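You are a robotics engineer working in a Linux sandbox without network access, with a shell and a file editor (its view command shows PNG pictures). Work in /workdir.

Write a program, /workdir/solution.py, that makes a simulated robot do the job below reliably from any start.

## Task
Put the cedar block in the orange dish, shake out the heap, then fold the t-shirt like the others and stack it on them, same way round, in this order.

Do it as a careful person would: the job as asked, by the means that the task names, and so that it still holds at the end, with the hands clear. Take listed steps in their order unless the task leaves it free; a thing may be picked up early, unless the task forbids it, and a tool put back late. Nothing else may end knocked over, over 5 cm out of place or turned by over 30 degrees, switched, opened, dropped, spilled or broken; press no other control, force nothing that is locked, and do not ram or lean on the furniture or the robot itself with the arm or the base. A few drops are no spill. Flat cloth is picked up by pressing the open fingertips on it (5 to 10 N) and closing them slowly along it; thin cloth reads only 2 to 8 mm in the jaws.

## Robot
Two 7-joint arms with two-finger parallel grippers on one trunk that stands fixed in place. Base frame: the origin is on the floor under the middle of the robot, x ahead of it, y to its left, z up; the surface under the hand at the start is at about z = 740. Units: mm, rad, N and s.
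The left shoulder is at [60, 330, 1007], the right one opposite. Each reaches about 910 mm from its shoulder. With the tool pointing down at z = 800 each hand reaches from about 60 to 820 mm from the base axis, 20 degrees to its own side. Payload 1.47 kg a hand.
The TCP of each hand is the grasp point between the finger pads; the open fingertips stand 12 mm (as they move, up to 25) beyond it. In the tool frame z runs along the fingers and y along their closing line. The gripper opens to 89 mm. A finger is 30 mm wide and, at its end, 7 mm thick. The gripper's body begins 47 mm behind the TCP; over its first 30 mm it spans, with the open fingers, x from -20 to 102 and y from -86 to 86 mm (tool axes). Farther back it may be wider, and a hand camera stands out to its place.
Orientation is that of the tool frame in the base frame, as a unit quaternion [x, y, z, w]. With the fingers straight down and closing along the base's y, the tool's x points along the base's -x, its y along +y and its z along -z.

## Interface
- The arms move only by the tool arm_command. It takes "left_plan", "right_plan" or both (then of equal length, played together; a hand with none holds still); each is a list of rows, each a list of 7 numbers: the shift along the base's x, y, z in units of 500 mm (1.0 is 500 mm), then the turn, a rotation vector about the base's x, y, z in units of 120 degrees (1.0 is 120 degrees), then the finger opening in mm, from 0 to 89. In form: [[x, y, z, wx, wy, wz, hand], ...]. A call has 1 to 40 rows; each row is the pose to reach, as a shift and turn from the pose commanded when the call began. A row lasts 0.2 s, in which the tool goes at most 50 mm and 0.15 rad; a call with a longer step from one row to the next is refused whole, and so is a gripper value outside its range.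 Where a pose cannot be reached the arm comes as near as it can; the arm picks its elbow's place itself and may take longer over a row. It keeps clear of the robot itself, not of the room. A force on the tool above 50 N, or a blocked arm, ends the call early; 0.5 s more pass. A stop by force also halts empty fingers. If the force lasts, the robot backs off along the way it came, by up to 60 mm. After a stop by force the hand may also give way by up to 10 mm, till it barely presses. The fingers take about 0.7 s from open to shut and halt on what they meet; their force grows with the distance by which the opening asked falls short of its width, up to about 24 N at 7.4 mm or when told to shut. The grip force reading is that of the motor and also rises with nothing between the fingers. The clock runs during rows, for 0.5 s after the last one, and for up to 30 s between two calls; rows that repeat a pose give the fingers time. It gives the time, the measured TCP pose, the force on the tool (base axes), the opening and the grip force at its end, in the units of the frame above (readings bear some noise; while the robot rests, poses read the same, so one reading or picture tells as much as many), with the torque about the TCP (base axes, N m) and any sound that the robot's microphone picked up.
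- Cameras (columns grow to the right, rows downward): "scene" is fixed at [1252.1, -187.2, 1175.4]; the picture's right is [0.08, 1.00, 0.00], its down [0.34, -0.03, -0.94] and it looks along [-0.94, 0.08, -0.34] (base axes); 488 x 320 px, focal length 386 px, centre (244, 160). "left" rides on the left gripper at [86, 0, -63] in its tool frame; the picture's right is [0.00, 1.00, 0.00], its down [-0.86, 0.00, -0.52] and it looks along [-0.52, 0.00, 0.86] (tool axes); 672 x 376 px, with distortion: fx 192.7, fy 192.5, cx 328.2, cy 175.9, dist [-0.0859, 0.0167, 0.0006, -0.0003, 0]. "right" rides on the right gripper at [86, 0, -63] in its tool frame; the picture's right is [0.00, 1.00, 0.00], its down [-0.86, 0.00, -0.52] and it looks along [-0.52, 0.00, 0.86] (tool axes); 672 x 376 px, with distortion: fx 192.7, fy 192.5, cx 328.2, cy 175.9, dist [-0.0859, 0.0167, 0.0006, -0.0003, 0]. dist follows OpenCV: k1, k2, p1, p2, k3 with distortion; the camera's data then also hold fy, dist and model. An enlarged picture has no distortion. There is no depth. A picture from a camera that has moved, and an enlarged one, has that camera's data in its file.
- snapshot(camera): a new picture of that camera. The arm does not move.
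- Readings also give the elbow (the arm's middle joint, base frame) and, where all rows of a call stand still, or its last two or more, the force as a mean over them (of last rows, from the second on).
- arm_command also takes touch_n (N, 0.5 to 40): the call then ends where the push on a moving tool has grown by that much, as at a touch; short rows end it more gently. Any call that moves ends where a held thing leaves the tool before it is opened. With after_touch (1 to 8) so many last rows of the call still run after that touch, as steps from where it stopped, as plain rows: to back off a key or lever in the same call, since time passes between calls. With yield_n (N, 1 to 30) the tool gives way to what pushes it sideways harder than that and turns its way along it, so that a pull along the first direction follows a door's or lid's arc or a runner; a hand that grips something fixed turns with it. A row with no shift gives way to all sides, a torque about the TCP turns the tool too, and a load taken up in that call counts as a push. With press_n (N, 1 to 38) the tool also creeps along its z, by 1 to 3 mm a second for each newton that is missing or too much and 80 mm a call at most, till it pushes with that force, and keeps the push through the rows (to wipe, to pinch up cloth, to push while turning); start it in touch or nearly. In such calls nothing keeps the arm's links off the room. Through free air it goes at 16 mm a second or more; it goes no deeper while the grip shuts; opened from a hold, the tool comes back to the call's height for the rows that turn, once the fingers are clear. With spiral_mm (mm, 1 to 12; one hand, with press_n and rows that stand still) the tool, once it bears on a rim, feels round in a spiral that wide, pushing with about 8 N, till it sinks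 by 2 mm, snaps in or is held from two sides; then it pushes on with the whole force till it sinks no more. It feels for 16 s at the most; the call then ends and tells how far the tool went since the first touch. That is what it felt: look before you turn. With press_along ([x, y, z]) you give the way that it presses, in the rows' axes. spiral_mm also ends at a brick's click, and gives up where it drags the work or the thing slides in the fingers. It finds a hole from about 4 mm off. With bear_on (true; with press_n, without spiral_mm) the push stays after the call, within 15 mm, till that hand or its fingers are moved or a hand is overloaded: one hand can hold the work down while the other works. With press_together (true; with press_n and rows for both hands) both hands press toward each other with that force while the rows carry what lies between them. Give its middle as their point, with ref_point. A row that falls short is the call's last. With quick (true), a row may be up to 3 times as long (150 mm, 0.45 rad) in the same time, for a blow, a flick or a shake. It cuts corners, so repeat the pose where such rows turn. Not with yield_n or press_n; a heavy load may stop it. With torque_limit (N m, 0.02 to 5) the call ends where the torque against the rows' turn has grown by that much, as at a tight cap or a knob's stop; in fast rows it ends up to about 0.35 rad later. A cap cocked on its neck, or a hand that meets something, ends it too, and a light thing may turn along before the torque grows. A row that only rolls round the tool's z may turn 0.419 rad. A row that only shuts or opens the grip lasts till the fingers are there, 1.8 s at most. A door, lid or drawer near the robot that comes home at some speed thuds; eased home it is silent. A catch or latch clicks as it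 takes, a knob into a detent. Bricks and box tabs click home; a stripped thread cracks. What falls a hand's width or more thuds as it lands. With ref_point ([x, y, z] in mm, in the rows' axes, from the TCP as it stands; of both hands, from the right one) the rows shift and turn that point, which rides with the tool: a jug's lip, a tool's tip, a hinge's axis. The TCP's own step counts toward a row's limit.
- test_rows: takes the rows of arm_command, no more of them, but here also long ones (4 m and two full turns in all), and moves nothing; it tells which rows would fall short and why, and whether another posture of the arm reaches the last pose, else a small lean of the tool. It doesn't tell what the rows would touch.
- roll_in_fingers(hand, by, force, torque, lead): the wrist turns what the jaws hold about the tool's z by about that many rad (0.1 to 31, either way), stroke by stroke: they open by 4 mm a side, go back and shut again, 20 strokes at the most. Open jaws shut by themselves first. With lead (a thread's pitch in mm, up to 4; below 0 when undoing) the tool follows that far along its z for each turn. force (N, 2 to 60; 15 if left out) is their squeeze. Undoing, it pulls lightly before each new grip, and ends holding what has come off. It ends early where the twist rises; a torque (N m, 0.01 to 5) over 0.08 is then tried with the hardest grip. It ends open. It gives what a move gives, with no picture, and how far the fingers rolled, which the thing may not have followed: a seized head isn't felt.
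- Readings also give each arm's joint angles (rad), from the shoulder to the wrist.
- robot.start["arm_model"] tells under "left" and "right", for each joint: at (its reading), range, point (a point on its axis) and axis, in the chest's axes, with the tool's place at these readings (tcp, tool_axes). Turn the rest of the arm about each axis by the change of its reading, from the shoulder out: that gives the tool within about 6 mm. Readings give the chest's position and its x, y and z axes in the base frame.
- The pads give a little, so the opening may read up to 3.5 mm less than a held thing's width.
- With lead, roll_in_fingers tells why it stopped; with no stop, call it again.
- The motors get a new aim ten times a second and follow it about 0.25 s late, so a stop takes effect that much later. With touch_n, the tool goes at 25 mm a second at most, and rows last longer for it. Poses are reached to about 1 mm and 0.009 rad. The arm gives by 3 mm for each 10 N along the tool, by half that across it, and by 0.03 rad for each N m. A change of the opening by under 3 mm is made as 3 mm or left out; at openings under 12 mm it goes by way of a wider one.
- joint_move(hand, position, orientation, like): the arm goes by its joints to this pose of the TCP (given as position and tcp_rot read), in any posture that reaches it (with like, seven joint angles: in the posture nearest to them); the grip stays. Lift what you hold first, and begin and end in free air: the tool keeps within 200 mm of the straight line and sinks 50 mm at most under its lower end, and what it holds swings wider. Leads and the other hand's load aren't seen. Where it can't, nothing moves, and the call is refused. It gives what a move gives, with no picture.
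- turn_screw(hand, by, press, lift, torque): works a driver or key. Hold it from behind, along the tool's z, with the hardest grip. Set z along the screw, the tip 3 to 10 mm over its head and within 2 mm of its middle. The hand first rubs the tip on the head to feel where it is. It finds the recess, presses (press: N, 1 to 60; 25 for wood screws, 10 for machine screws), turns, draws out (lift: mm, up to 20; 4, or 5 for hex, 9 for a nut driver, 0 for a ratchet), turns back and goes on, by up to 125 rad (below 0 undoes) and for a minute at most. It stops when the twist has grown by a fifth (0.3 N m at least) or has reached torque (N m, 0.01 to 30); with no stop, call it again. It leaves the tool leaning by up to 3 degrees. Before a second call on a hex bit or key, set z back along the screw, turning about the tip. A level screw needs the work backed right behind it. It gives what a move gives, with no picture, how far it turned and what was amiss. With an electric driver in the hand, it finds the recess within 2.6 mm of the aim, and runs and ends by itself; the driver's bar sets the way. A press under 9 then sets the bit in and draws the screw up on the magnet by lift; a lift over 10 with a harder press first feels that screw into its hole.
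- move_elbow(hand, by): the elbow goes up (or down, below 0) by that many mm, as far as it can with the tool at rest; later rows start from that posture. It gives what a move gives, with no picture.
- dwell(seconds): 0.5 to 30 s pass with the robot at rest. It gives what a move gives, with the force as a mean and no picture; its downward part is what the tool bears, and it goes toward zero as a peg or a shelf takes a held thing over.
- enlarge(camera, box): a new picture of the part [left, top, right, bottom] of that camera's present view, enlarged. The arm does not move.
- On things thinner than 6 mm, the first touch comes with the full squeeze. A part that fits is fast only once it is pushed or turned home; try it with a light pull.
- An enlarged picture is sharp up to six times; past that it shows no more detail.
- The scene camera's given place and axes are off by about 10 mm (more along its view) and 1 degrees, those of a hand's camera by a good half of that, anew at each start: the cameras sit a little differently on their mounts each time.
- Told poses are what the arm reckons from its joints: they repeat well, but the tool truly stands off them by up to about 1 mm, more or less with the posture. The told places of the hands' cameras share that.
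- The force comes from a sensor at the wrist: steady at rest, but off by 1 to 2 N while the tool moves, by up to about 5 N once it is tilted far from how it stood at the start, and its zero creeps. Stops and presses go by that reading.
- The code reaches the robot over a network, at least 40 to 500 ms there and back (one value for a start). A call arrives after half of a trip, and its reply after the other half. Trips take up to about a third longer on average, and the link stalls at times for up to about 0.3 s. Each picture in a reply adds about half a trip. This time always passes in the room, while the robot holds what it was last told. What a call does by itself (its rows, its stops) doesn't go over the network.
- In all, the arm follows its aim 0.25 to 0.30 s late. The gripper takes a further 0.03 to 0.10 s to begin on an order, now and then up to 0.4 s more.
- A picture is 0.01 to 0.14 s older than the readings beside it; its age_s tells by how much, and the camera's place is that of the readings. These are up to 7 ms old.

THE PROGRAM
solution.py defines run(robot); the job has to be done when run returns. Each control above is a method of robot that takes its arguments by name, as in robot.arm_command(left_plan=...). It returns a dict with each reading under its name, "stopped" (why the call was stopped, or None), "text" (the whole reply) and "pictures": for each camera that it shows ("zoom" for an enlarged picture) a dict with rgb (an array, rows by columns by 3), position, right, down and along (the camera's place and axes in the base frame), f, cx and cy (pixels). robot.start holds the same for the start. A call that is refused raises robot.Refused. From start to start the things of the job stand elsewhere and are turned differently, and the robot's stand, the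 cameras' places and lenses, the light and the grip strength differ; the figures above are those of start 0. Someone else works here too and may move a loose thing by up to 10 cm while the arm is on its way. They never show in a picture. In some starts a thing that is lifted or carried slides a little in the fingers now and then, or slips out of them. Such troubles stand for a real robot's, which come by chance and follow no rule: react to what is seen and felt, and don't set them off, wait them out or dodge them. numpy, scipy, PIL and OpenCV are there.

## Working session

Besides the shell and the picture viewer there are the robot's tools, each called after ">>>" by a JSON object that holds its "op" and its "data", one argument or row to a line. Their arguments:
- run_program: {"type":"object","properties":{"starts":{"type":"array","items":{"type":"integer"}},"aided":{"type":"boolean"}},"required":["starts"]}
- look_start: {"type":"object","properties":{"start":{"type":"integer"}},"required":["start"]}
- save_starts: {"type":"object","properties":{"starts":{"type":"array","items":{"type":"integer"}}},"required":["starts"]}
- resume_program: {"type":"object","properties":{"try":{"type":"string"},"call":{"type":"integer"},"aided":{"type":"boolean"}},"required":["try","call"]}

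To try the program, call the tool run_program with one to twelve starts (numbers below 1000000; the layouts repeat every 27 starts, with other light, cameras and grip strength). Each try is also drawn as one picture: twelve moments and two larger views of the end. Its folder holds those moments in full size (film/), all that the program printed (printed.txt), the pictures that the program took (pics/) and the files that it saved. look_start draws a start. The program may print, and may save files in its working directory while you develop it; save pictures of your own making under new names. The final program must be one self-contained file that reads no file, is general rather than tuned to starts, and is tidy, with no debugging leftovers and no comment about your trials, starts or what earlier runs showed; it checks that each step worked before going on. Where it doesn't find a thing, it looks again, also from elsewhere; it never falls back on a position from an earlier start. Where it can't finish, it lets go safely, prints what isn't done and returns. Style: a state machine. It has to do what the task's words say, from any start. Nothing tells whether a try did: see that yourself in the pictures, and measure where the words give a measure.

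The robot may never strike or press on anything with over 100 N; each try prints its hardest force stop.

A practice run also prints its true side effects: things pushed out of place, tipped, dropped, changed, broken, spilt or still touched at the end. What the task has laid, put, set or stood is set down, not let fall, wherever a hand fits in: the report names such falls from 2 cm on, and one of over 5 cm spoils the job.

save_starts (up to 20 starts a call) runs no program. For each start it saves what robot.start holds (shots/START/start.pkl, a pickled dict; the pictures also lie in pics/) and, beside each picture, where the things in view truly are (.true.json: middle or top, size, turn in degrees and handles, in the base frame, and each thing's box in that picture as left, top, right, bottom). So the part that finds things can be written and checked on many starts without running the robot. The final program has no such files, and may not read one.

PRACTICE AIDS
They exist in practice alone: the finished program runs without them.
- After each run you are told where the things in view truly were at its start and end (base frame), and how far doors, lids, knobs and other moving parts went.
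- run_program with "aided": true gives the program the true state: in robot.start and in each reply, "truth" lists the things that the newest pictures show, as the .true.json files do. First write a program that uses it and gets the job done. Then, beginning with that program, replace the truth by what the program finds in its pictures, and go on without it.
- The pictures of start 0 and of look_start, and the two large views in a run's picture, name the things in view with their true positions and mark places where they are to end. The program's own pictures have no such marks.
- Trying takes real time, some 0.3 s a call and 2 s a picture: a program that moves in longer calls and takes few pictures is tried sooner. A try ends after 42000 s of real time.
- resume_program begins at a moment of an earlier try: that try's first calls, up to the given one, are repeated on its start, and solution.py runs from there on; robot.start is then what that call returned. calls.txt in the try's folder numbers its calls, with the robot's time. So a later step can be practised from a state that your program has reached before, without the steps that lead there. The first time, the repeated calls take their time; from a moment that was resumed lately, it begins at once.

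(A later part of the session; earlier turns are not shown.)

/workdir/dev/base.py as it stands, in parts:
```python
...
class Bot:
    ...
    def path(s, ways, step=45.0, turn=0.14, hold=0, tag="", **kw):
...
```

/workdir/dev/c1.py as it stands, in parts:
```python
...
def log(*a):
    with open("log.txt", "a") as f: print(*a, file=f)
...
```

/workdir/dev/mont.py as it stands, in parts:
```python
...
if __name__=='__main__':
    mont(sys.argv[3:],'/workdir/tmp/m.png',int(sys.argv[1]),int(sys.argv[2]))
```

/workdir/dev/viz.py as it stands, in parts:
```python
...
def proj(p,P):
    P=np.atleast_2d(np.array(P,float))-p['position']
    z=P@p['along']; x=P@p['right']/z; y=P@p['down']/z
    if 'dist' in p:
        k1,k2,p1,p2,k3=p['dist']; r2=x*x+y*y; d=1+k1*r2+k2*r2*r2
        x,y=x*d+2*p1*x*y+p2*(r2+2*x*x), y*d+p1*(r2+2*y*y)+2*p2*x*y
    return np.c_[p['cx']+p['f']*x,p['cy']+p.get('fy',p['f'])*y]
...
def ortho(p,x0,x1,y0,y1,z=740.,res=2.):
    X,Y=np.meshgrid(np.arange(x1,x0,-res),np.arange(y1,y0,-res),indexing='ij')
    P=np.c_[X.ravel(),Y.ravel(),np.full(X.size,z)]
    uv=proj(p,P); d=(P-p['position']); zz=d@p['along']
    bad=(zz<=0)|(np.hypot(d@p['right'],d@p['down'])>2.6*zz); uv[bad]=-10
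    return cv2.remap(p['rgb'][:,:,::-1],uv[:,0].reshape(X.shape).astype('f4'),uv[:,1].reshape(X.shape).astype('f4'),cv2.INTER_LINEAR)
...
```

```bash
cd /workdir; for s in 3 22 14; do cut -c1-330 runs/016_start$s/log.txt; echo; done; for s in 0 11 20 26; do grep two runs/016_start$s/log.txt | sed 's/\[[-0-9., ]*\] \[[-0-9., ]*\]/&/g' | cut -c1-330; done
```

```text
start 0.0 l [431, 169, 1024, 0, 0, 0, 89] [0.695, -0.262, -0.25, 2.07, -0.066, 1.326, -2.674] r [547, -293, 984, 0, 0, 0, 89] [-1.293, 0.412, 1.574, 1.857, -0.428, 1.311, -2.742] None
unwind 1.0 l [431, 169, 1024, 0, 0, 0, 89] [0.749, -0.265, -0.298, 2.068, -0.079, 1.328, -2.662] r [547, -293, 984, 0, 0, 0, 89] [-1.295, 0.412, 1.576, 1.857, -0.428, 1.311, -2.742] None
unwind 3.7 l [431, 168, 1024, 0, 0, 0, 89] [0.749, -0.265, -0.297, 2.068, -0.079, 1.326, -2.662] r [547, -293, 984, 0, 0, 0, 89] [-0.157, 0.038, 0.239, 1.876, -0.009, 1.225, -3.06] None
view 7.5 l [458, 330, 1154, 180, 14, 0, 89] [0.096, -0.442, -0.068, 1.932, -0.037, 1.405, 0.028] r [458, -329, 1154, -180, 14, 0, 89] [-0.414, -0.464, 0.288, 1.925, 0.168, 1.422, -0.145] None
view 10.6 l [330, 268, 1113, 270, 0, 14, 89] [-0.211, -0.649, 0.414, 2.073, 0.003, 1.709, 1.702] r [330, -268, 1114, -270, 0, -14, 89] [-0.752, -0.871, 0.66, 2.056, 0.255, 1.766, 1.353] None
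view 13.4 l [396, 528, 1114, 210, 12, 7, 89] [-0.03, -0.534, -0.358, 2.075, -0.222, 1.34, 0.194] r [396, -529, 1114, -211, 12, -7, 89] [-0.572, -0.492, 0.028, 2.084, 0.017, 1.311, -0.012] None
mid 17.2 l [429, 95, 1155, 147, 12, -8, 89] [0.421, -0.319, 0.115, 1.829, 0.045, 1.377, -0.037] r [300, -520, 1130, -200, 0, 0, 89] [-0.55, -0.525, -0.079, 1.983, -0.04, 1.684, -0.279] None
mid 20.8 l [433, 89, 1014, 30, -12, -7, 89] [0.548, -0.002, -0.094, 1.829, 0.204, 1.457, -2.208] r [300, -520, 1130, -200, 0, 0, 89] [-0.55, -0.525, -0.079, 1.983, -0.04, 1.684, -0.279] None
mid 28.8 l [299, 520, 1131, 200, 0, 0, 89] [-0.225, -0.555, -0.284, 1.976, -0.154, 1.707, -0.141] r [428, -94, 1154, -147, 12, 8, 89] [-0.171, -0.391, 0.555, 1.822, 0.257, 1.41, -0.204] None
mid 31.8 l [299, 520, 1131, 200, 0, 0, 89] [-0.225, -0.555, -0.284, 1.976, -0.154, 1.707, -0.141] r [433, -91, 1013, -30, -12, 7, 89] [0.066, -0.005, 0.384, 1.833, 0.206, 1.456, -2.213] None
heap 40.3 l [469, 289, 1083, 174, 14, -2, 89] [0.031, -0.442, 0.051, 2.136, 0.033, 1.201, -0.031] r [299, -521, 1130, -200, 0, 0, 89] [-0.798, -0.534, 0.08, 1.99, 0.044, 1.677, -0.372] None
pile 44.1 l [300, 520, 1130, 200, 0, 0, 89] [-0.23, -0.565, -0.281, 1.988, -0.154, 1.691, -0.14] r [387, -371, 1084, -187, 13, -2, 89] [-0.639, -0.773, 0.323, 2.307, 0.288, 1.353, -0.284] None
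width 38.1
over dish 54.4 l [300, 520, 1130, 200, 0, 0, 89] [-0.23, -0.565, -0.281, 1.988, -0.154, 1.691, -0.14] r [564, -398, 880, -105, 0, 0, 25] [-0.525, 0.204, 0.414, 1.997, -0.101, 0.953, -1.365] None
set 58.4 l [300, 520, 1130, 200, 0, 0, 89] [-0.23, -0.565, -0.281, 1.988, -0.154, 1.691, -0.14] r [564, -398, 749, -105, 0, 0, 25] [-0.508, 0.461, 0.38, 2.077, -0.272, 0.654, -1.255] stopped in row 6 (right hand): the force on the tool changed by as much as was asked; the commanded pose now lies on the row's line, as far along a
two 70.4 l [235, 165, 900, 270, 0, 0, 40] [-0.243, -1.218, 0.806, 2.761, 0.747, 1.491, 1.6] r [236, -94, 901, -270, 0, 0, 40] [-0.476, -1.417, 1.009, 2.578, 1.009, 1.721, 1.571] None
two 90 71.8 l [235, 126, 880, 270, 0, 0, 40] [-0.246, -1.164, 0.955, 2.719, 0.859, 1.428, 1.67] r [235, -54, 879, -270, 0, 0, 40] [-0.447, -1.314, 1.133, 2.519, 1.068, 1.613, 1.682] None
two 80 72.9 l [235, 115, 880, 270, 0, 0, 40] [-0.25, -1.154, 0.979, 2.698, 0.873, 1.422, 1.689] r [235, -44, 880, -270, 0, 0, 40] [-0.436, -1.285, 1.147, 2.496, 1.061, 1.583, 1.714] None
two 70 74.0 l [235, 106, 880, 270, -1, 0, 40] [-0.264, -1.133, 0.998, 2.672, 0.883, 1.424, 1.702] r [235, -34, 880, -270, 0, 0, 40] [-0.426, -1.25, 1.162, 2.478, 1.059, 1.55, 1.747] None
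two 60 75.3 l [236, 96, 881, 270, 0, 0, 40] [-0.267, -1.131, 1.019, 2.649, 0.895, 1.417, 1.721] r [235, -24, 880, -270, 0, 0, 40] [-0.431, -1.208, 1.183, 2.447, 1.045, 1.525, 1.777] None
two 50 76.4 l [235, 89, 878, 270, 0, -1, 40] [-0.267, -1.122, 1.033, 2.648, 0.918, 1.407, 1.728] r [236, -17, 879, -270, 0, 1, 40] [-0.421, -1.171, 1.196, 2.445, 1.047, 1.487, 1.794] None

start 0.0 l [383, 514, 1052, 360, 0, 0, 89] [-0.967, -0.393, 0.361, 2.084, 0.138, 1.428, 2.491] r [490, 12, 1010, 0, 0, 0, 89] [0.445, 0.251, 0.265, 1.539, -0.066, 1.36, -2.424] None
unwind 0.9 l [384, 514, 1052, 360, 0, 0, 89] [-0.911, -0.386, 0.318, 2.084, 0.119, 1.426, 2.51] r [490, 12, 1010, 0, 0, 0, 89] [0.445, 0.251, 0.265, 1.539, -0.066, 1.36, -2.424] None
unwind 1.9 l [383, 514, 1052, 360, 0, 0, 89] [-0.911, -0.386, 0.318, 2.084, 0.119, 1.426, 2.51] r [490, 12, 1011, 0, 0, 0, 89] [0.543, 0.246, 0.15, 1.539, -0.037, 1.36, -2.443] None
view 5.5 l [458, 330, 1154, 180, 14, 0, 89] [-0.154, -0.436, 0.113, 1.92, 0.054, 1.417, -0.042] r [458, -330, 1153, -180, 14, 0, 89] [0.105, -0.436, -0.075, 1.927, -0.038, 1.408, 0.037] None
view 7.6 l [330, 268, 1113, 270, 0, 14, 89] [-0.494, -0.747, 0.562, 2.07, 0.122, 1.719, 1.531] r [330, -268, 1114, -270, 0, -14, 89] [-0.222, -0.653, 0.421, 2.072, 0.007, 1.709, 1.688] None
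view 9.4 l [396, 530, 1114, 210, 12, 7, 89] [-0.288, -0.503, -0.182, 2.084, -0.103, 1.311, 0.087] r [396, -529, 1114, -211, 12, -7, 89] [-0.049, -0.531, -0.342, 2.079, -0.216, 1.333, 0.192] None
mid 11.4 l [428, 93, 1154, 147, 12, -7, 89] [0.187, -0.328, 0.302, 1.822, 0.113, 1.389, -0.089] r [300, -520, 1131, -200, 0, 0, 89] [-0.017, -0.604, -0.405, 1.979, -0.229, 1.717, -0.044] None
mid 13.6 l [434, 91, 1014, 30, -12, -7, 89] [0.344, 0.002, 0.106, 1.824, 0.199, 1.463, -2.211] r [300, -519, 1131, -200, 0, 0, 89] [-0.017, -0.604, -0.405, 1.979, -0.229, 1.717, -0.044] None
mid 19.0 l [300, 520, 1131, 200, 0, 0, 89] [-0.471, -0.532, -0.129, 1.983, -0.066, 1.684, -0.244] r [427, -93, 1153, -147, 11, 7, 89] [0.379, -0.312, 0.154, 1.82, 0.058, 1.393, -0.047] None
mid 21.1 l [300, 520, 1131, 200, 0, 0, 89] [-0.471, -0.532, -0.129, 1.983, -0.066, 1.686, -0.244] r [435, -92, 1014, -30, -12, 7, 89] [0.504, 0.002, -0.058, 1.824, 0.204, 1.464, -2.213] None
heap 27.0 l [565, 679, 1084, 215, 11, 8, 89] [-0.473, 0.272, -0.159, 1.368, 0.044, 1.264, -0.026] r [300, -520, 1131, -200, 0, 0, 89] [-0.298, -0.553, -0.237, 1.986, -0.129, 1.689, -0.169] None
pile 31.3 l [300, 520, 1129, 200, 0, 0, 89] [-0.49, -0.531, -0.117, 1.986, -0.059, 1.684, -0.244] r [396, -49, 1084, -140, 11, 9, 89] [0.18, -0.387, 0.412, 2.056, 0.197, 1.206, -0.157] None
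width 38.1
over dish 41.1 l [300, 520, 1129, 200, 0, 0, 89] [-0.49, -0.531, -0.117, 1.986, -0.059, 1.684, -0.244] r [554, 0, 880, -81, 0, 0, 25] [0.024, 0.583, 0.728, 1.578, -0.419, 1.14, -0.881] None
set 44.3 l [300, 520, 1129, 200, 0, 0, 89] [-0.49, -0.531, -0.117, 1.986, -0.059, 1.684, -0.244] r [554, 0, 749, -81, 0, 0, 25] [0.089, 0.768, 0.609, 1.669, -0.545, 0.883, -0.806] stopped in row 7 (right hand): the force on the tool changed by as much as was asked; the commanded pose now lies on the row's line, as far along as t
two 54.6 l [235, 508, 900, 270, 0, 0, 40] [-0.702, -0.78, -0.087, 2.805, -0.068, 1.117, 0.838] r [236, 248, 902, -270, 0, 0, 40] [-1.042, -0.965, 1.801, 1.431, 0.932, 1.468, 2.347] None
two 90 55.7 l [234, 468, 880, 270, 0, 0, 40] [-0.651, -0.897, -0.017, 2.92, -0.016, 1.117, 0.916] r [235, 288, 879, -270, 0, 0, 40] [-1.173, -1.052, 1.883, 1.236, 0.981, 1.487, 2.412] None
two 80 56.6 l [235, 459, 880, 270, 0, 0, 40] [-0.635, -0.913, 0.002, 2.922, 0.0, 1.14, 0.935] r [235, 298, 881, -270, 0, 0, 40] [-1.203, -1.068, 1.892, 1.178, 0.986, 1.494, 2.436] None
two 70 57.4 l [235, 448, 880, 270, 0, 0, 40] [-0.614, -0.962, 0.023, 2.944, 0.021, 1.157, 0.96] r [234, 309, 880, -270, 0, 0, 40] [-1.246, -1.091, 1.908, 1.098, 0.993, 1.517, 2.473] None
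two 60 58.3 l [234, 438, 880, 270, 0, 0, 40] [-0.595, -1.0, 0.044, 2.957, 0.038, 1.182, 0.984] r [235, 318, 879, -270, 0, 0, 40] [-1.307, -1.115, 1.93, 1.002, 1.0, 1.548, 2.494] None
two 50 59.4 l [237, 431, 881, 270, 0, -1, 40] [-0.387, -0.998, -0.155, 2.948, -0.115, 1.197, 1.145] r [237, 327, 881, -270, 0, 1, 40] [-1.304, -1.117, 1.93, 1.004, 1.012, 1.517, 2.494] None

start 0.0 l [392, 246, 1040, 0, 0, 0, 89] [1.143, -0.627, -0.654, 2.182, -0.367, 1.489, -2.522] r [443, -134, 982, 0, 0, 0, 89] [0.934, -0.169, -0.429, 2.089, -0.075, 1.208, -2.606] None
unwind 1.2 l [393, 246, 1040, 0, 0, 0, 89] [0.75, -0.506, -0.382, 2.194, -0.19, 1.426, -2.7] r [443, -134, 982, 0, 0, 0, 89] [0.934, -0.168, -0.429, 2.089, -0.075, 1.208, -2.606] None
unwind 2.2 l [393, 246, 1041, 0, 0, 0, 89] [0.754, -0.508, -0.386, 2.194, -0.192, 1.426, -2.698] r [443, -134, 982, 0, 0, 0, 89] [0.841, -0.162, -0.344, 2.091, -0.059, 1.206, -2.62] None
view 5.4 l [458, 330, 1154, 180, 14, 0, 89] [0.04, -0.435, -0.03, 1.927, -0.014, 1.408, 0.01] r [458, -331, 1154, -180, 14, 0, 89] [0.183, -0.447, -0.129, 1.932, -0.073, 1.407, 0.061] None
view 7.7 l [330, 268, 1113, 270, 0, 14, 89] [-0.286, -0.67, 0.461, 2.07, 0.03, 1.71, 1.653] r [330, -268, 1113, -270, 0, -14, 89] [-0.122, -0.632, 0.365, 2.075, -0.031, 1.707, 1.737] None
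view 9.4 l [396, 528, 1114, 210, 12, 7, 89] [-0.103, -0.524, -0.305, 2.08, -0.192, 1.328, 0.169] r [396, -528, 1114, -211, 12, -7, 89] [0.068, -0.553, -0.421, 2.073, -0.272, 1.351, 0.246] None
mid 11.6 l [427, 93, 1154, 147, 12, -7, 89] [0.356, -0.318, 0.171, 1.822, 0.061, 1.388, -0.045] r [300, -520, 1131, -200, 0, 0, 89] [0.07, -0.621, -0.457, 1.972, -0.258, 1.733, -0.007] None
mid 13.8 l [434, 91, 1014, 30, -13, -7, 89] [0.485, 0.003, -0.038, 1.824, 0.206, 1.464, -2.213] r [300, -519, 1131, -200, 0, 0, 89] [0.07, -0.621, -0.456, 1.972, -0.258, 1.733, -0.007] None
mid 21.4 l [300, 520, 1130, 200, 0, 0, 89] [-0.312, -0.545, -0.234, 1.981, -0.119, 1.695, -0.18] r [428, -95, 1153, -147, 12, 7, 89] [0.483, -0.314, 0.066, 1.827, 0.028, 1.384, -0.024] None
mid 24.4 l [300, 520, 1130, 200, 0, 0, 89] [-0.312, -0.545, -0.234, 1.981, -0.119, 1.695, -0.18] r [433, -90, 1014, -30, -12, 7, 89] [0.604, -0.007, -0.15, 1.836, 0.201, 1.452, -2.208] None
heap 31.4 l [718, 435, 1084, 189, 14, 2, 89] [-0.12, 0.503, -0.061, 1.028, 0.031, 1.367, -0.012] r [299, -520, 1130, -200, 0, 0, 89] [-0.194, -0.567, -0.304, 1.984, -0.166, 1.7, -0.124] None
pile 35.6 l [300, 520, 1130, 200, 0, 0, 89] [-0.307, -0.546, -0.239, 1.981, -0.117, 1.693, -0.182] r [549, -244, 1084, -170, 14, 2, 89] [0.105, -0.154, 0.063, 1.876, 0.012, 1.178, -0.009] None
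width 25.2
over dish 45.0 l [300, 520, 1130, 200, 0, 0, 89] [-0.307, -0.546, -0.239, 1.981, -0.117, 1.693, -0.182] r [718, -228, 880, -88, 0, 0, 25] [0.024, 0.768, 0.218, 1.126, -0.164, 1.264, -1.379] None
set 48.9 l [300, 520, 1130, 200, 0, 0, 89] [-0.307, -0.545, -0.239, 1.981, -0.117, 1.693, -0.182] r [718, -229, 743, -88, 0, 0, 25] [0.019, 0.925, 0.201, 1.253, -0.19, 0.984, -1.361] stopped in row 7 (right hand): the force on the tool changed by as much as was asked; the commanded pose now lies on the row's line, as far along a
two 58.3 l [350, 290, 900, 270, 0, 0, 40] [-0.407, -0.661, 0.504, 2.679, 0.342, 1.084, 1.412] r [351, 30, 899, -270, 0, 0, 40] [-0.815, -0.356, 1.606, 2.122, 0.419, 1.049, 2.14] None
two 90 59.4 l [351, 250, 880, 270, 0, 0, 40] [-0.36, -0.618, 0.609, 2.688, 0.398, 1.018, 1.511] r [351, 71, 881, -270, 0, 0, 40] [-1.031, -0.459, 1.845, 2.016, 0.517, 1.056, 2.136] None
two 80 60.4 l [351, 240, 881, 270, 0, 0, 40] [-0.349, -0.607, 0.618, 2.677, 0.408, 1.019, 1.522] r [352, 80, 881, -270, 0, 0, 40] [-1.051, -0.487, 1.866, 1.988, 0.531, 1.065, 2.152] None
two 70 61.2 l [351, 230, 880, 270, 0, 0, 40] [-0.344, -0.604, 0.654, 2.669, 0.41, 1.016, 1.567] r [351, 90, 880, -270, 0, 0, 40] [-1.086, -0.506, 1.901, 1.955, 0.553, 1.08, 2.143] None
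two 60 62.2 l [351, 220, 880, 270, 0, 0, 40] [-0.335, -0.593, 0.668, 2.658, 0.419, 1.016, 1.583] r [351, 100, 880, -270, 0, 0, 40] [-1.112, -0.532, 1.925, 1.916, 0.569, 1.096, 2.147] None
two 50 63.0 l [352, 213, 879, 270, 0, -1, 40] [-0.325, -0.586, 0.667, 2.655, 0.442, 1.009, 1.588] r [352, 106, 880, -270, 0, 1, 40] [-1.114, -0.538, 1.929, 1.913, 0.583, 1.08, 2.145] None

two 58.8 l [235, 130, 900, 270, 0, 0, 40] [-0.365, -1.307, 0.934, 2.672, 0.885, 1.597, 1.58] r [235, -131, 899, -270, 0, 0, 40] [-0.206, -1.14, 0.876, 2.698, 0.773, 1.438, 1.705] None
two 90 59.9 l [235, 89, 880, 270, 0, 0, 40] [-0.37, -1.276, 1.063, 2.62, 0.995, 1.55, 1.651] r [236, -89, 880, -270, 0, 0, 40] [-0.236, -1.065, 1.018, 2.641, 0.867, 1.367, 1.768] None
two 80 60.8 l [235, 81, 880, 270, 0, 0, 40] [-0.386, -1.279, 1.084, 2.594, 1.007, 1.559, 1.665] r [234, -80, 880, -270, 0, 0, 40] [-0.237, -1.058, 1.037, 2.621, 0.878, 1.365, 1.785] None
two 70 61.8 l [235, 70, 880, 270, 0, 0, 40] [-0.389, -1.272, 1.098, 2.574, 1.025, 1.555, 1.681] r [235, -70, 880, -270, 0, 0, 40] [-0.265, -1.051, 1.072, 2.587, 0.888, 1.368, 1.791] None
two 60 62.7 l [236, 60, 880, 270, 0, 0, 40] [-0.407, -1.26, 1.122, 2.539, 1.03, 1.552, 1.702] r [235, -60, 880, -270, 0, 0, 40] [-0.267, -1.049, 1.091, 2.573, 0.906, 1.358, 1.813] None
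two 50 63.8 l [236, 53, 880, 270, 0, -1, 40] [-0.403, -1.251, 1.124, 2.543, 1.052, 1.543, 1.702] r [235, -52, 879, -270, 0, 1, 40] [-0.278, -1.03, 1.101, 2.559, 0.918, 1.351, 1.817] None
two 54.0 l [301, 245, 900, 270, 0, 0, 40] [-0.312, -0.897, 0.588, 2.766, 0.478, 1.216, 1.473] r [300, -15, 900, -270, 0, 0, 40] [-0.545, -0.824, 1.244, 2.313, 0.812, 1.283, 1.838] None
two 90 55.1 l [301, 205, 880, 270, 0, 0, 40] [-0.278, -0.827, 0.71, 2.752, 0.557, 1.15, 1.567] r [301, 25, 880, -270, 0, 0, 40] [-0.644, -0.806, 1.407, 2.225, 0.85, 1.237, 1.908] None
two 80 55.9 l [301, 195, 880, 270, 0, 0, 40] [-0.267, -0.826, 0.74, 2.742, 0.571, 1.143, 1.604] r [301, 34, 881, -270, 0, 0, 40] [-0.661, -0.805, 1.428, 2.199, 0.853, 1.241, 1.925] None
two 70 56.8 l [301, 186, 880, 270, 0, 0, 40] [-0.255, -0.82, 0.752, 2.737, 0.586, 1.134, 1.613] r [301, 46, 879, -270, 0, 0, 40] [-0.689, -0.803, 1.463, 2.166, 0.857, 1.241, 1.934] None
two 60 57.7 l [301, 175, 880, 270, 0, 0, 40] [-0.262, -0.792, 0.782, 2.709, 0.588, 1.136, 1.641] r [301, 55, 880, -270, 0, 1, 40] [-0.7, -0.801, 1.477, 2.147, 0.867, 1.237, 1.951] None
two 50 58.5 l [301, 168, 879, 270, 0, -1, 40] [-0.255, -0.785, 0.787, 2.707, 0.606, 1.127, 1.651] r [302, 62, 880, -270, 0, 1, 40] [-0.717, -0.799, 1.497, 2.129, 0.871, 1.232, 1.95] None
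two 64.0 l [321, 155, 900, 270, 0, 0, 40] [-0.394, -0.784, 0.88, 2.588, 0.621, 1.199, 1.628] r [320, -106, 899, -270, 0, 0, 40] [-0.286, -0.628, 0.906, 2.515, 0.546, 1.114, 1.824] None
two 90 65.3 l [321, 114, 881, 270, 0, 0, 40] [-0.414, -0.712, 1.019, 2.548, 0.667, 1.121, 1.716] r [322, -66, 881, -270, 0, 0, 40] [-0.346, -0.527, 1.068, 2.457, 0.538, 1.025, 1.93] None
two 80 66.4 l [320, 104, 880, 270, 0, 0, 40] [-0.417, -0.702, 1.044, 2.531, 0.67, 1.115, 1.737] r [321, -56, 880, -270, 0, 0, 40] [-0.354, -0.51, 1.094, 2.443, 0.541, 1.014, 1.948] None
two 70 67.4 l [321, 94, 879, 270, 0, 0, 40] [-0.429, -0.686, 1.077, 2.51, 0.674, 1.107, 1.761] r [320, -46, 880, -270, 0, 0, 40] [-0.386, -0.483, 1.143, 2.41, 0.52, 1.019, 1.986] None
two 60 68.4 l [322, 85, 880, 270, 0, 0, 40] [-0.442, -0.674, 1.1, 2.485, 0.67, 1.107, 1.782] r [322, -36, 881, -270, 0, 0, 40] [-0.4, -0.471, 1.173, 2.391, 0.513, 1.009, 2.011] None
two 50 69.4 l [322, 77, 879, 270, 0, -1, 40] [-0.443, -0.66, 1.112, 2.478, 0.682, 1.098, 1.791] r [321, -29, 878, -270, 0, 1, 40] [-0.403, -0.454, 1.187, 2.389, 0.527, 0.986, 2.011] None
two 58.6 l [351, 286, 900, 270, 0, 0, 40] [-0.367, -0.649, 0.483, 2.677, 0.319, 1.079, 1.447] r [351, 27, 899, -270, -1, 0, 40] [-0.812, -0.333, 1.602, 2.126, 0.398, 1.049, 2.157] None
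two 90 60.5 l [350, 246, 880, 270, 0, 0, 40] [-0.318, -0.6, 0.578, 2.688, 0.379, 1.011, 1.532] r [351, 65, 881, -270, 0, 0, 40] [-1.007, -0.429, 1.829, 2.046, 0.49, 1.03, 2.145] None
two 80 61.4 l [351, 235, 880, 270, 0, 0, 40] [-0.311, -0.592, 0.6, 2.676, 0.387, 1.009, 1.566] r [351, 76, 880, -270, 0, 0, 40] [-1.049, -0.471, 1.868, 1.997, 0.51, 1.061, 2.159] None
two 70 62.2 l [351, 226, 880, 270, 0, 0, 40] [-0.302, -0.59, 0.625, 2.669, 0.393, 1.004, 1.595] r [351, 86, 880, -270, 0, 0, 40] [-1.084, -0.494, 1.901, 1.962, 0.536, 1.077, 2.157] None
two 60 63.0 l [351, 216, 880, 270, 0, 0, 40] [-0.293, -0.578, 0.637, 2.656, 0.4, 1.005, 1.606] r [351, 96, 880, -270, 0, 0, 40] [-1.1, -0.511, 1.92, 1.936, 0.55, 1.08, 2.154] None
two 50 63.9 l [350, 209, 878, 270, 0, -1, 40] [-0.286, -0.567, 0.642, 2.655, 0.419, 1.002, 1.62] r [353, 104, 881, -270, 0, 1, 40] [-1.127, -0.506, 1.95, 1.925, 0.555, 1.065, 2.155] None
```

```bash
cd /workdir; python3 - <<'E'
import pickle,cv2,numpy as np
ims=[]
for s in (3,19):
  col=[]
  for n in ['left0','left1','left2','left3','left4']:
    r=[]
    for m in (n,n.replace('left','right')):
        p,T=pickle.load(open(f'runs/016_start{s}/{m}.pkl','rb')); r.append(p['rgb'][:,:,::-1])
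    col.append(np.hstack(r))
  ims.append(np.vstack(col))
print({k:(v if k!='rgb' else v.shape) for k,v in p.items()})
cv2.imwrite('tmp/m.png',ims[0])
E
```

```text
{'position': array([ 380.8,  -59.6, 1121.5]), 'right': array([ 0.4971,  0.8677, -0.0042]), 'down': array([ 0.83  , -0.474 ,  0.2938]), 'along': array([ 0.253 , -0.1496, -0.9558]), 'f': 208.6, 'cx': 326.1, 'cy': 244.9, 'age_s': 0.03, 'rgb': (378, 672, 3)}
```

View /workdir/tmp/m.png

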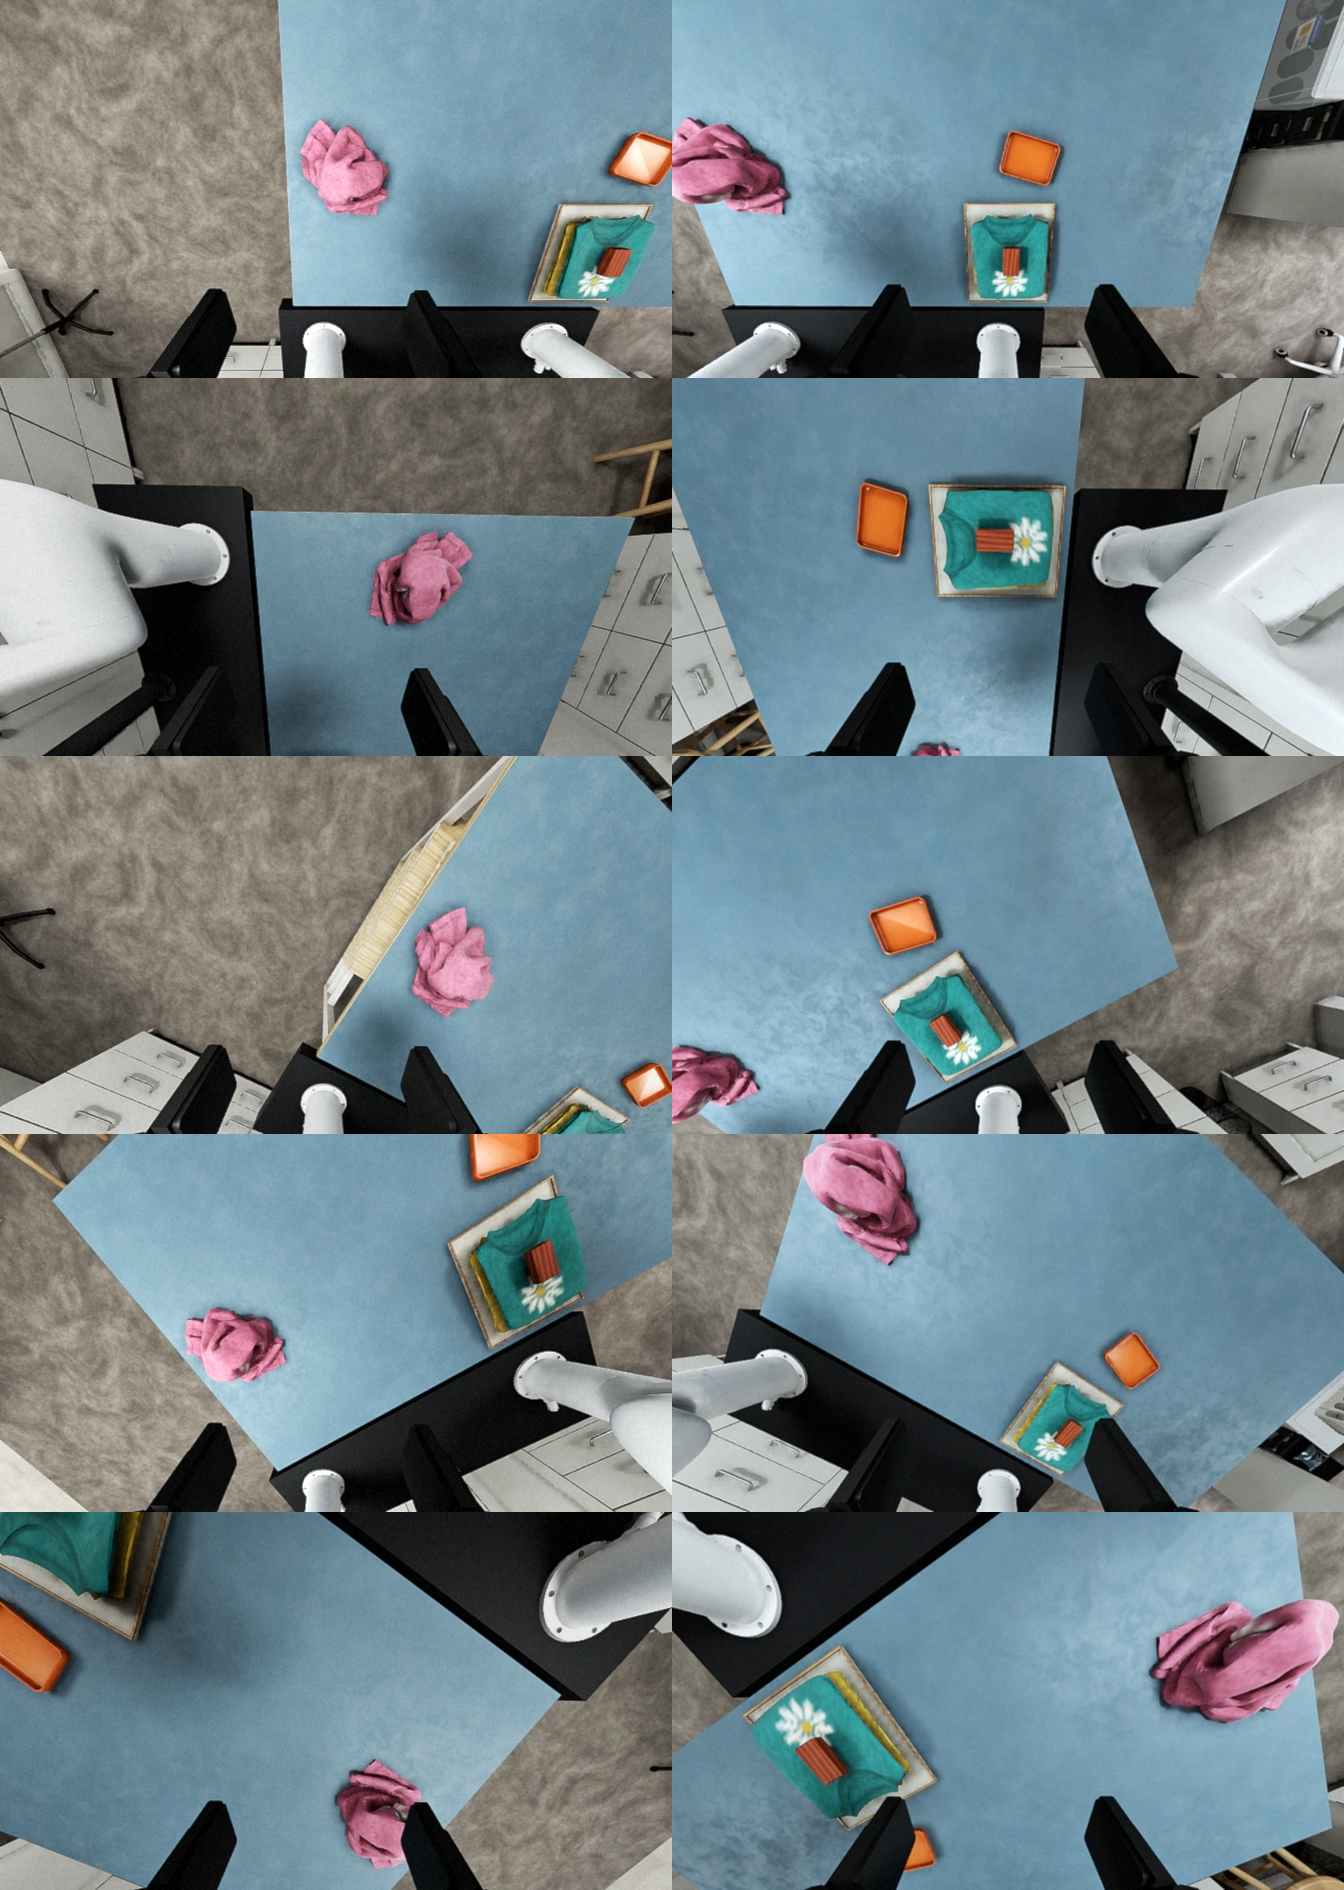

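```bash
cd /workdir; python3 - <<'E'
import sys; sys.path.insert(0,'dev')
from viz import *
p,T=pickle.load(open('runs/016_start19/right0.pkl','rb')); print([(t['name'],list(t)[1]) for t in T])
ims=[]
for s in (3,19):
  r=[]
  for n in ['left0','left1','left3','left4']:
    p,T=pickle.load(open(f'runs/016_start{s}/{n}.pkl','rb'))
    o=ortho(p,150,950,-300,500,740,2.).astype('f4').mean(2)+1
    l=np.log(o); h=cv2.GaussianBlur(l,(0,0),2)-cv2.GaussianBlur(l,(0,0),10)
    r.append(np.clip(128+h*5000,0,255).astype('u1'))
  ims.append(np.hstack(r))
cv2.imwrite('tmp/m.png',np.vstack(ims))
E
```

```text
[('cedar block', 'centre'), ('orange dish', 'top'), ('pink daisy t-shirt', 'centre'), ('folded teal t-shirt', 'centre'), ('folded yellow t-shirt', 'centre'), ('shirt tray', 'centre')]
```

View /workdir/tmp/m.png

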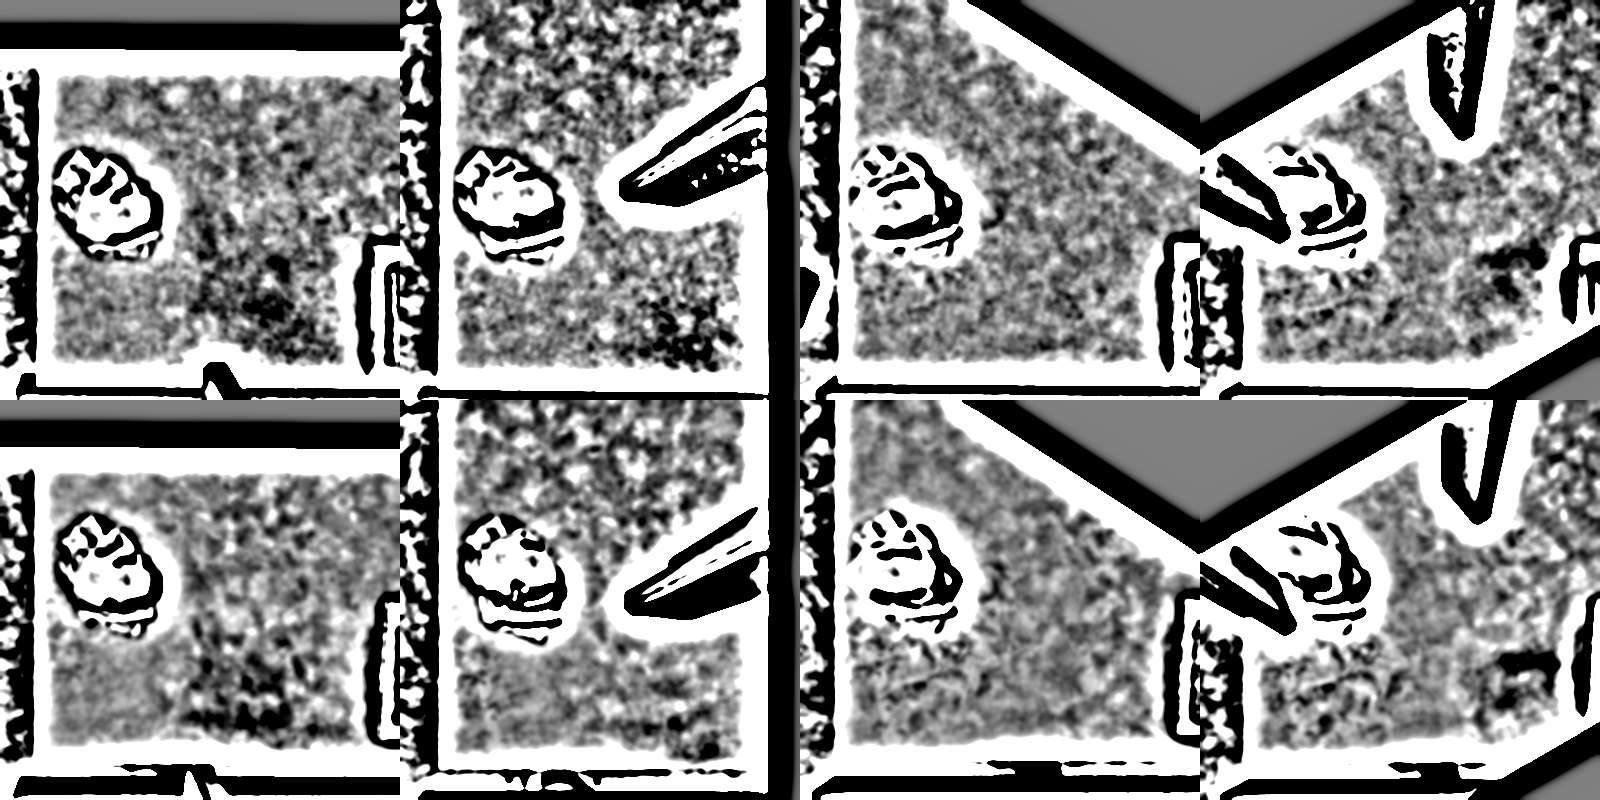

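```bash
cd /workdir; python3 - <<'E'
import sys; sys.path.insert(0,'dev')
from viz import *
import glob, json
rng=np.random.default_rng(0)
W=900; im=np.full((W,W,3),255,'u1')
def plot(c,col):
    c=c.astype(float)+8
    a=np.log(c[:,0]/c[:,1]); b=np.log(c[:,2]/c[:,1])
    x=(450+a*280).astype(int).clip(0,W-1); y=(300-b*280).astype(int).clip(0,W-1); im[y,x]=col
    return np.median(a),np.median(b),np.median(c[:,1])
def sample(p,c,yaw,sx,sy,z,n=300):
    d=(rng.random((n,2))-.5)*[sx,sy]; a=np.radians(yaw); R=np.array([[np.cos(a),-np.sin(a)],[np.sin(a),np.cos(a)]])
    uv=proj(p,np.c_[c[:2]+d@R.T,np.full(n,z)]).astype(int)
    ok=(uv[:,0]>0)&(uv[:,0]<671)&(uv[:,1]>0)&(uv[:,1]<280); uv=uv[ok]
    return cv2.GaussianBlur(p['rgb'],(0,0),0.8)[uv[:,1],uv[:,0]]
for d in sorted(glob.glob('runs/016_start*')):
  for n in ['left0','left1','left3','right0','right1','right2','right3']:
    p,T=pickle.load(open(f'{d}/{n}.pkl','rb')); out={}
    g=lambda k:([t for t in T if k in t['name']]+[None])[0]
    for k,sx,sy,z,col in [('pink',130,130,780,(200,0,255)),('teal',160,190,785,(100,140,0)),('block',50,22,806,(0,0,120)),('dish',90,60,745,(0,140,255))]:
        t=g(k)
        if t:
            c=sample(p,np.array(t.get('centre',t.get('top'))),t.get('yaw',0),sx,sy,z)
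            if len(c)>50: out[k]=plot(c,col)
    t=g('tray')
    if t:
        c=sample(p,np.array(t['centre'])+[200,330,0],0,600,300,740,1500)
        if len(c)>50: out['table']=plot(c,(255,100,0))
    if n in('left3','right0'): print(d[-7:],n,{k:np.round(v,2).tolist() for k,v in out.items()})
for v in np.arange(-1.5,1.6,.5):
    cv2.line(im,(int(450+v*280),0),(int(450+v*280),W),(200,200,200)); cv2.line(im,(0,int(300-v*280)),(W,int(300-v*280)),(200,200,200))
cv2.circle(im,(450,300),4,(0,0,0))
cv2.imwrite('tmp/m.png',im)
E
```

```text
_start0 left3 {'pink': [0.45, 0.17, 146.5], 'teal': [-0.85, -0.05, 149.0], 'block': [0.72, -0.42, 84.0], 'table': [-0.25, 0.08, 180.0]}
_start0 right0 {'pink': [0.52, 0.15, 118.5], 'teal': [-0.99, -0.07, 137.0], 'block': [0.79, -0.53, 78.0], 'dish': [0.66, -1.06, 120.0]}
start11 left3 {'pink': [0.53, 0.17, 132.0], 'block': [0.74, -0.42, 97.0]}
start11 right0 {'teal': [-0.95, -0.06, 157.0], 'block': [0.72, -0.44, 95.0], 'dish': [0.62, -0.93, 134.0], 'table': [-0.16, 0.05, 182.0]}
start14 left3 {'pink': [0.54, 0.21, 95.0], 'block': [0.73, -0.43, 74.0]}
start14 right0 {'teal': [-1.03, -0.03, 154.0], 'block': [0.7, -0.38, 93.0], 'dish': [0.68, -0.98, 125.0], 'table': [-0.22, 0.09, 179.0]}
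start15 left3 {'pink': [0.44, 0.15, 144.5]}
start15 right0 {'pink': [0.54, 0.16, 107.0], 'block': [0.79, -0.46, 63.0], 'dish': [0.6, -0.86, 118.0]}
start19 left3 {'pink': [0.54, 0.19, 128.0], 'teal': [-0.9, -0.05, 120.0], 'block': [0.81, -0.42, 72.0]}
start19 right0 {'pink': [0.57, 0.21, 108.0], 'teal': [-0.96, -0.03, 143.5], 'block': [0.77, -0.44, 82.5], 'dish': [0.66, -1.01, 118.0], 'table': [-0.19, 0.09, 164.0]}
start20 left3 {'pink': [0.45, 0.24, 133.0], 'teal': [-0.96, 0.0, 154.0], 'block': [0.64, -0.35, 97.0]}
start20 right0 {'pink': [0.63, 0.29, 85.0], 'teal': [-0.98, 0.02, 164.0], 'block': [0.71, -0.36, 95.0], 'dish': [0.58, -0.88, 140.0], 'table': [-0.22, 0.13, 183.0]}
start22 left3 {'pink': [0.58, 0.19, 112.0], 'teal': [-0.96, -0.05, 152.0], 'block': [0.77, -0.47, 83.0], 'dish': [0.62, -0.98, 131.0]}
start22 right0 {'block': [0.7, -0.36, 92.0], 'dish': [0.04, -0.07, 251.5]}
start24 left3 {'pink': [0.42, 0.11, 153.0]}
start24 right0 {'pink': [0.54, 0.15, 128.5], 'block': [0.78, -0.44, 74.0], 'dish': [0.64, -0.95, 136.0]}
start26 left3 {'pink': [0.52, 0.17, 115.0], 'block': [0.72, -0.42, 90.0]}
start26 right0 {'teal': [-1.0, -0.05, 168.0], 'block': [0.63, -0.39, 108.0], 'dish': [0.59, -0.98, 139.0], 'table': [-0.2, 0.05, 197.0]}
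_start3 left3 {'pink': [0.5, 0.19, 131.0], 'teal': [-0.98, -0.05, 118.0], 'block': [0.74, -0.38, 68.0], 'dish': [0.33, -0.34, 185.0], 'table': [-0.25, 0.1, 173.0]}
_start3 right0 {'pink': [0.52, 0.22, 115.5], 'teal': [-1.06, -0.02, 149.0], 'block': [0.72, -0.43, 89.0], 'dish': [0.61, -0.94, 130.5]}
_start8 left3 {'pink': [0.41, 0.21, 151.0], 'teal': [-0.24, 0.0, 186.5]}
_start8 right0 {'pink': [0.51, 0.25, 124.0], 'block': [0.35, -0.14, 74.0], 'dish': [0.67, -0.93, 119.0]}
_start9 left3 {'pink': [0.42, 0.15, 151.0], 'block': [-0.93, -0.05, 148.0]}
_start9 right0 {'pink': [0.78, 0.23, 54.5], 'teal': [-1.0, -0.06, 159.0], 'block': [0.74, -0.45, 87.5], 'dish': [0.66, -1.03, 129.0], 'table': [-0.2, 0.06, 184.0]}
```

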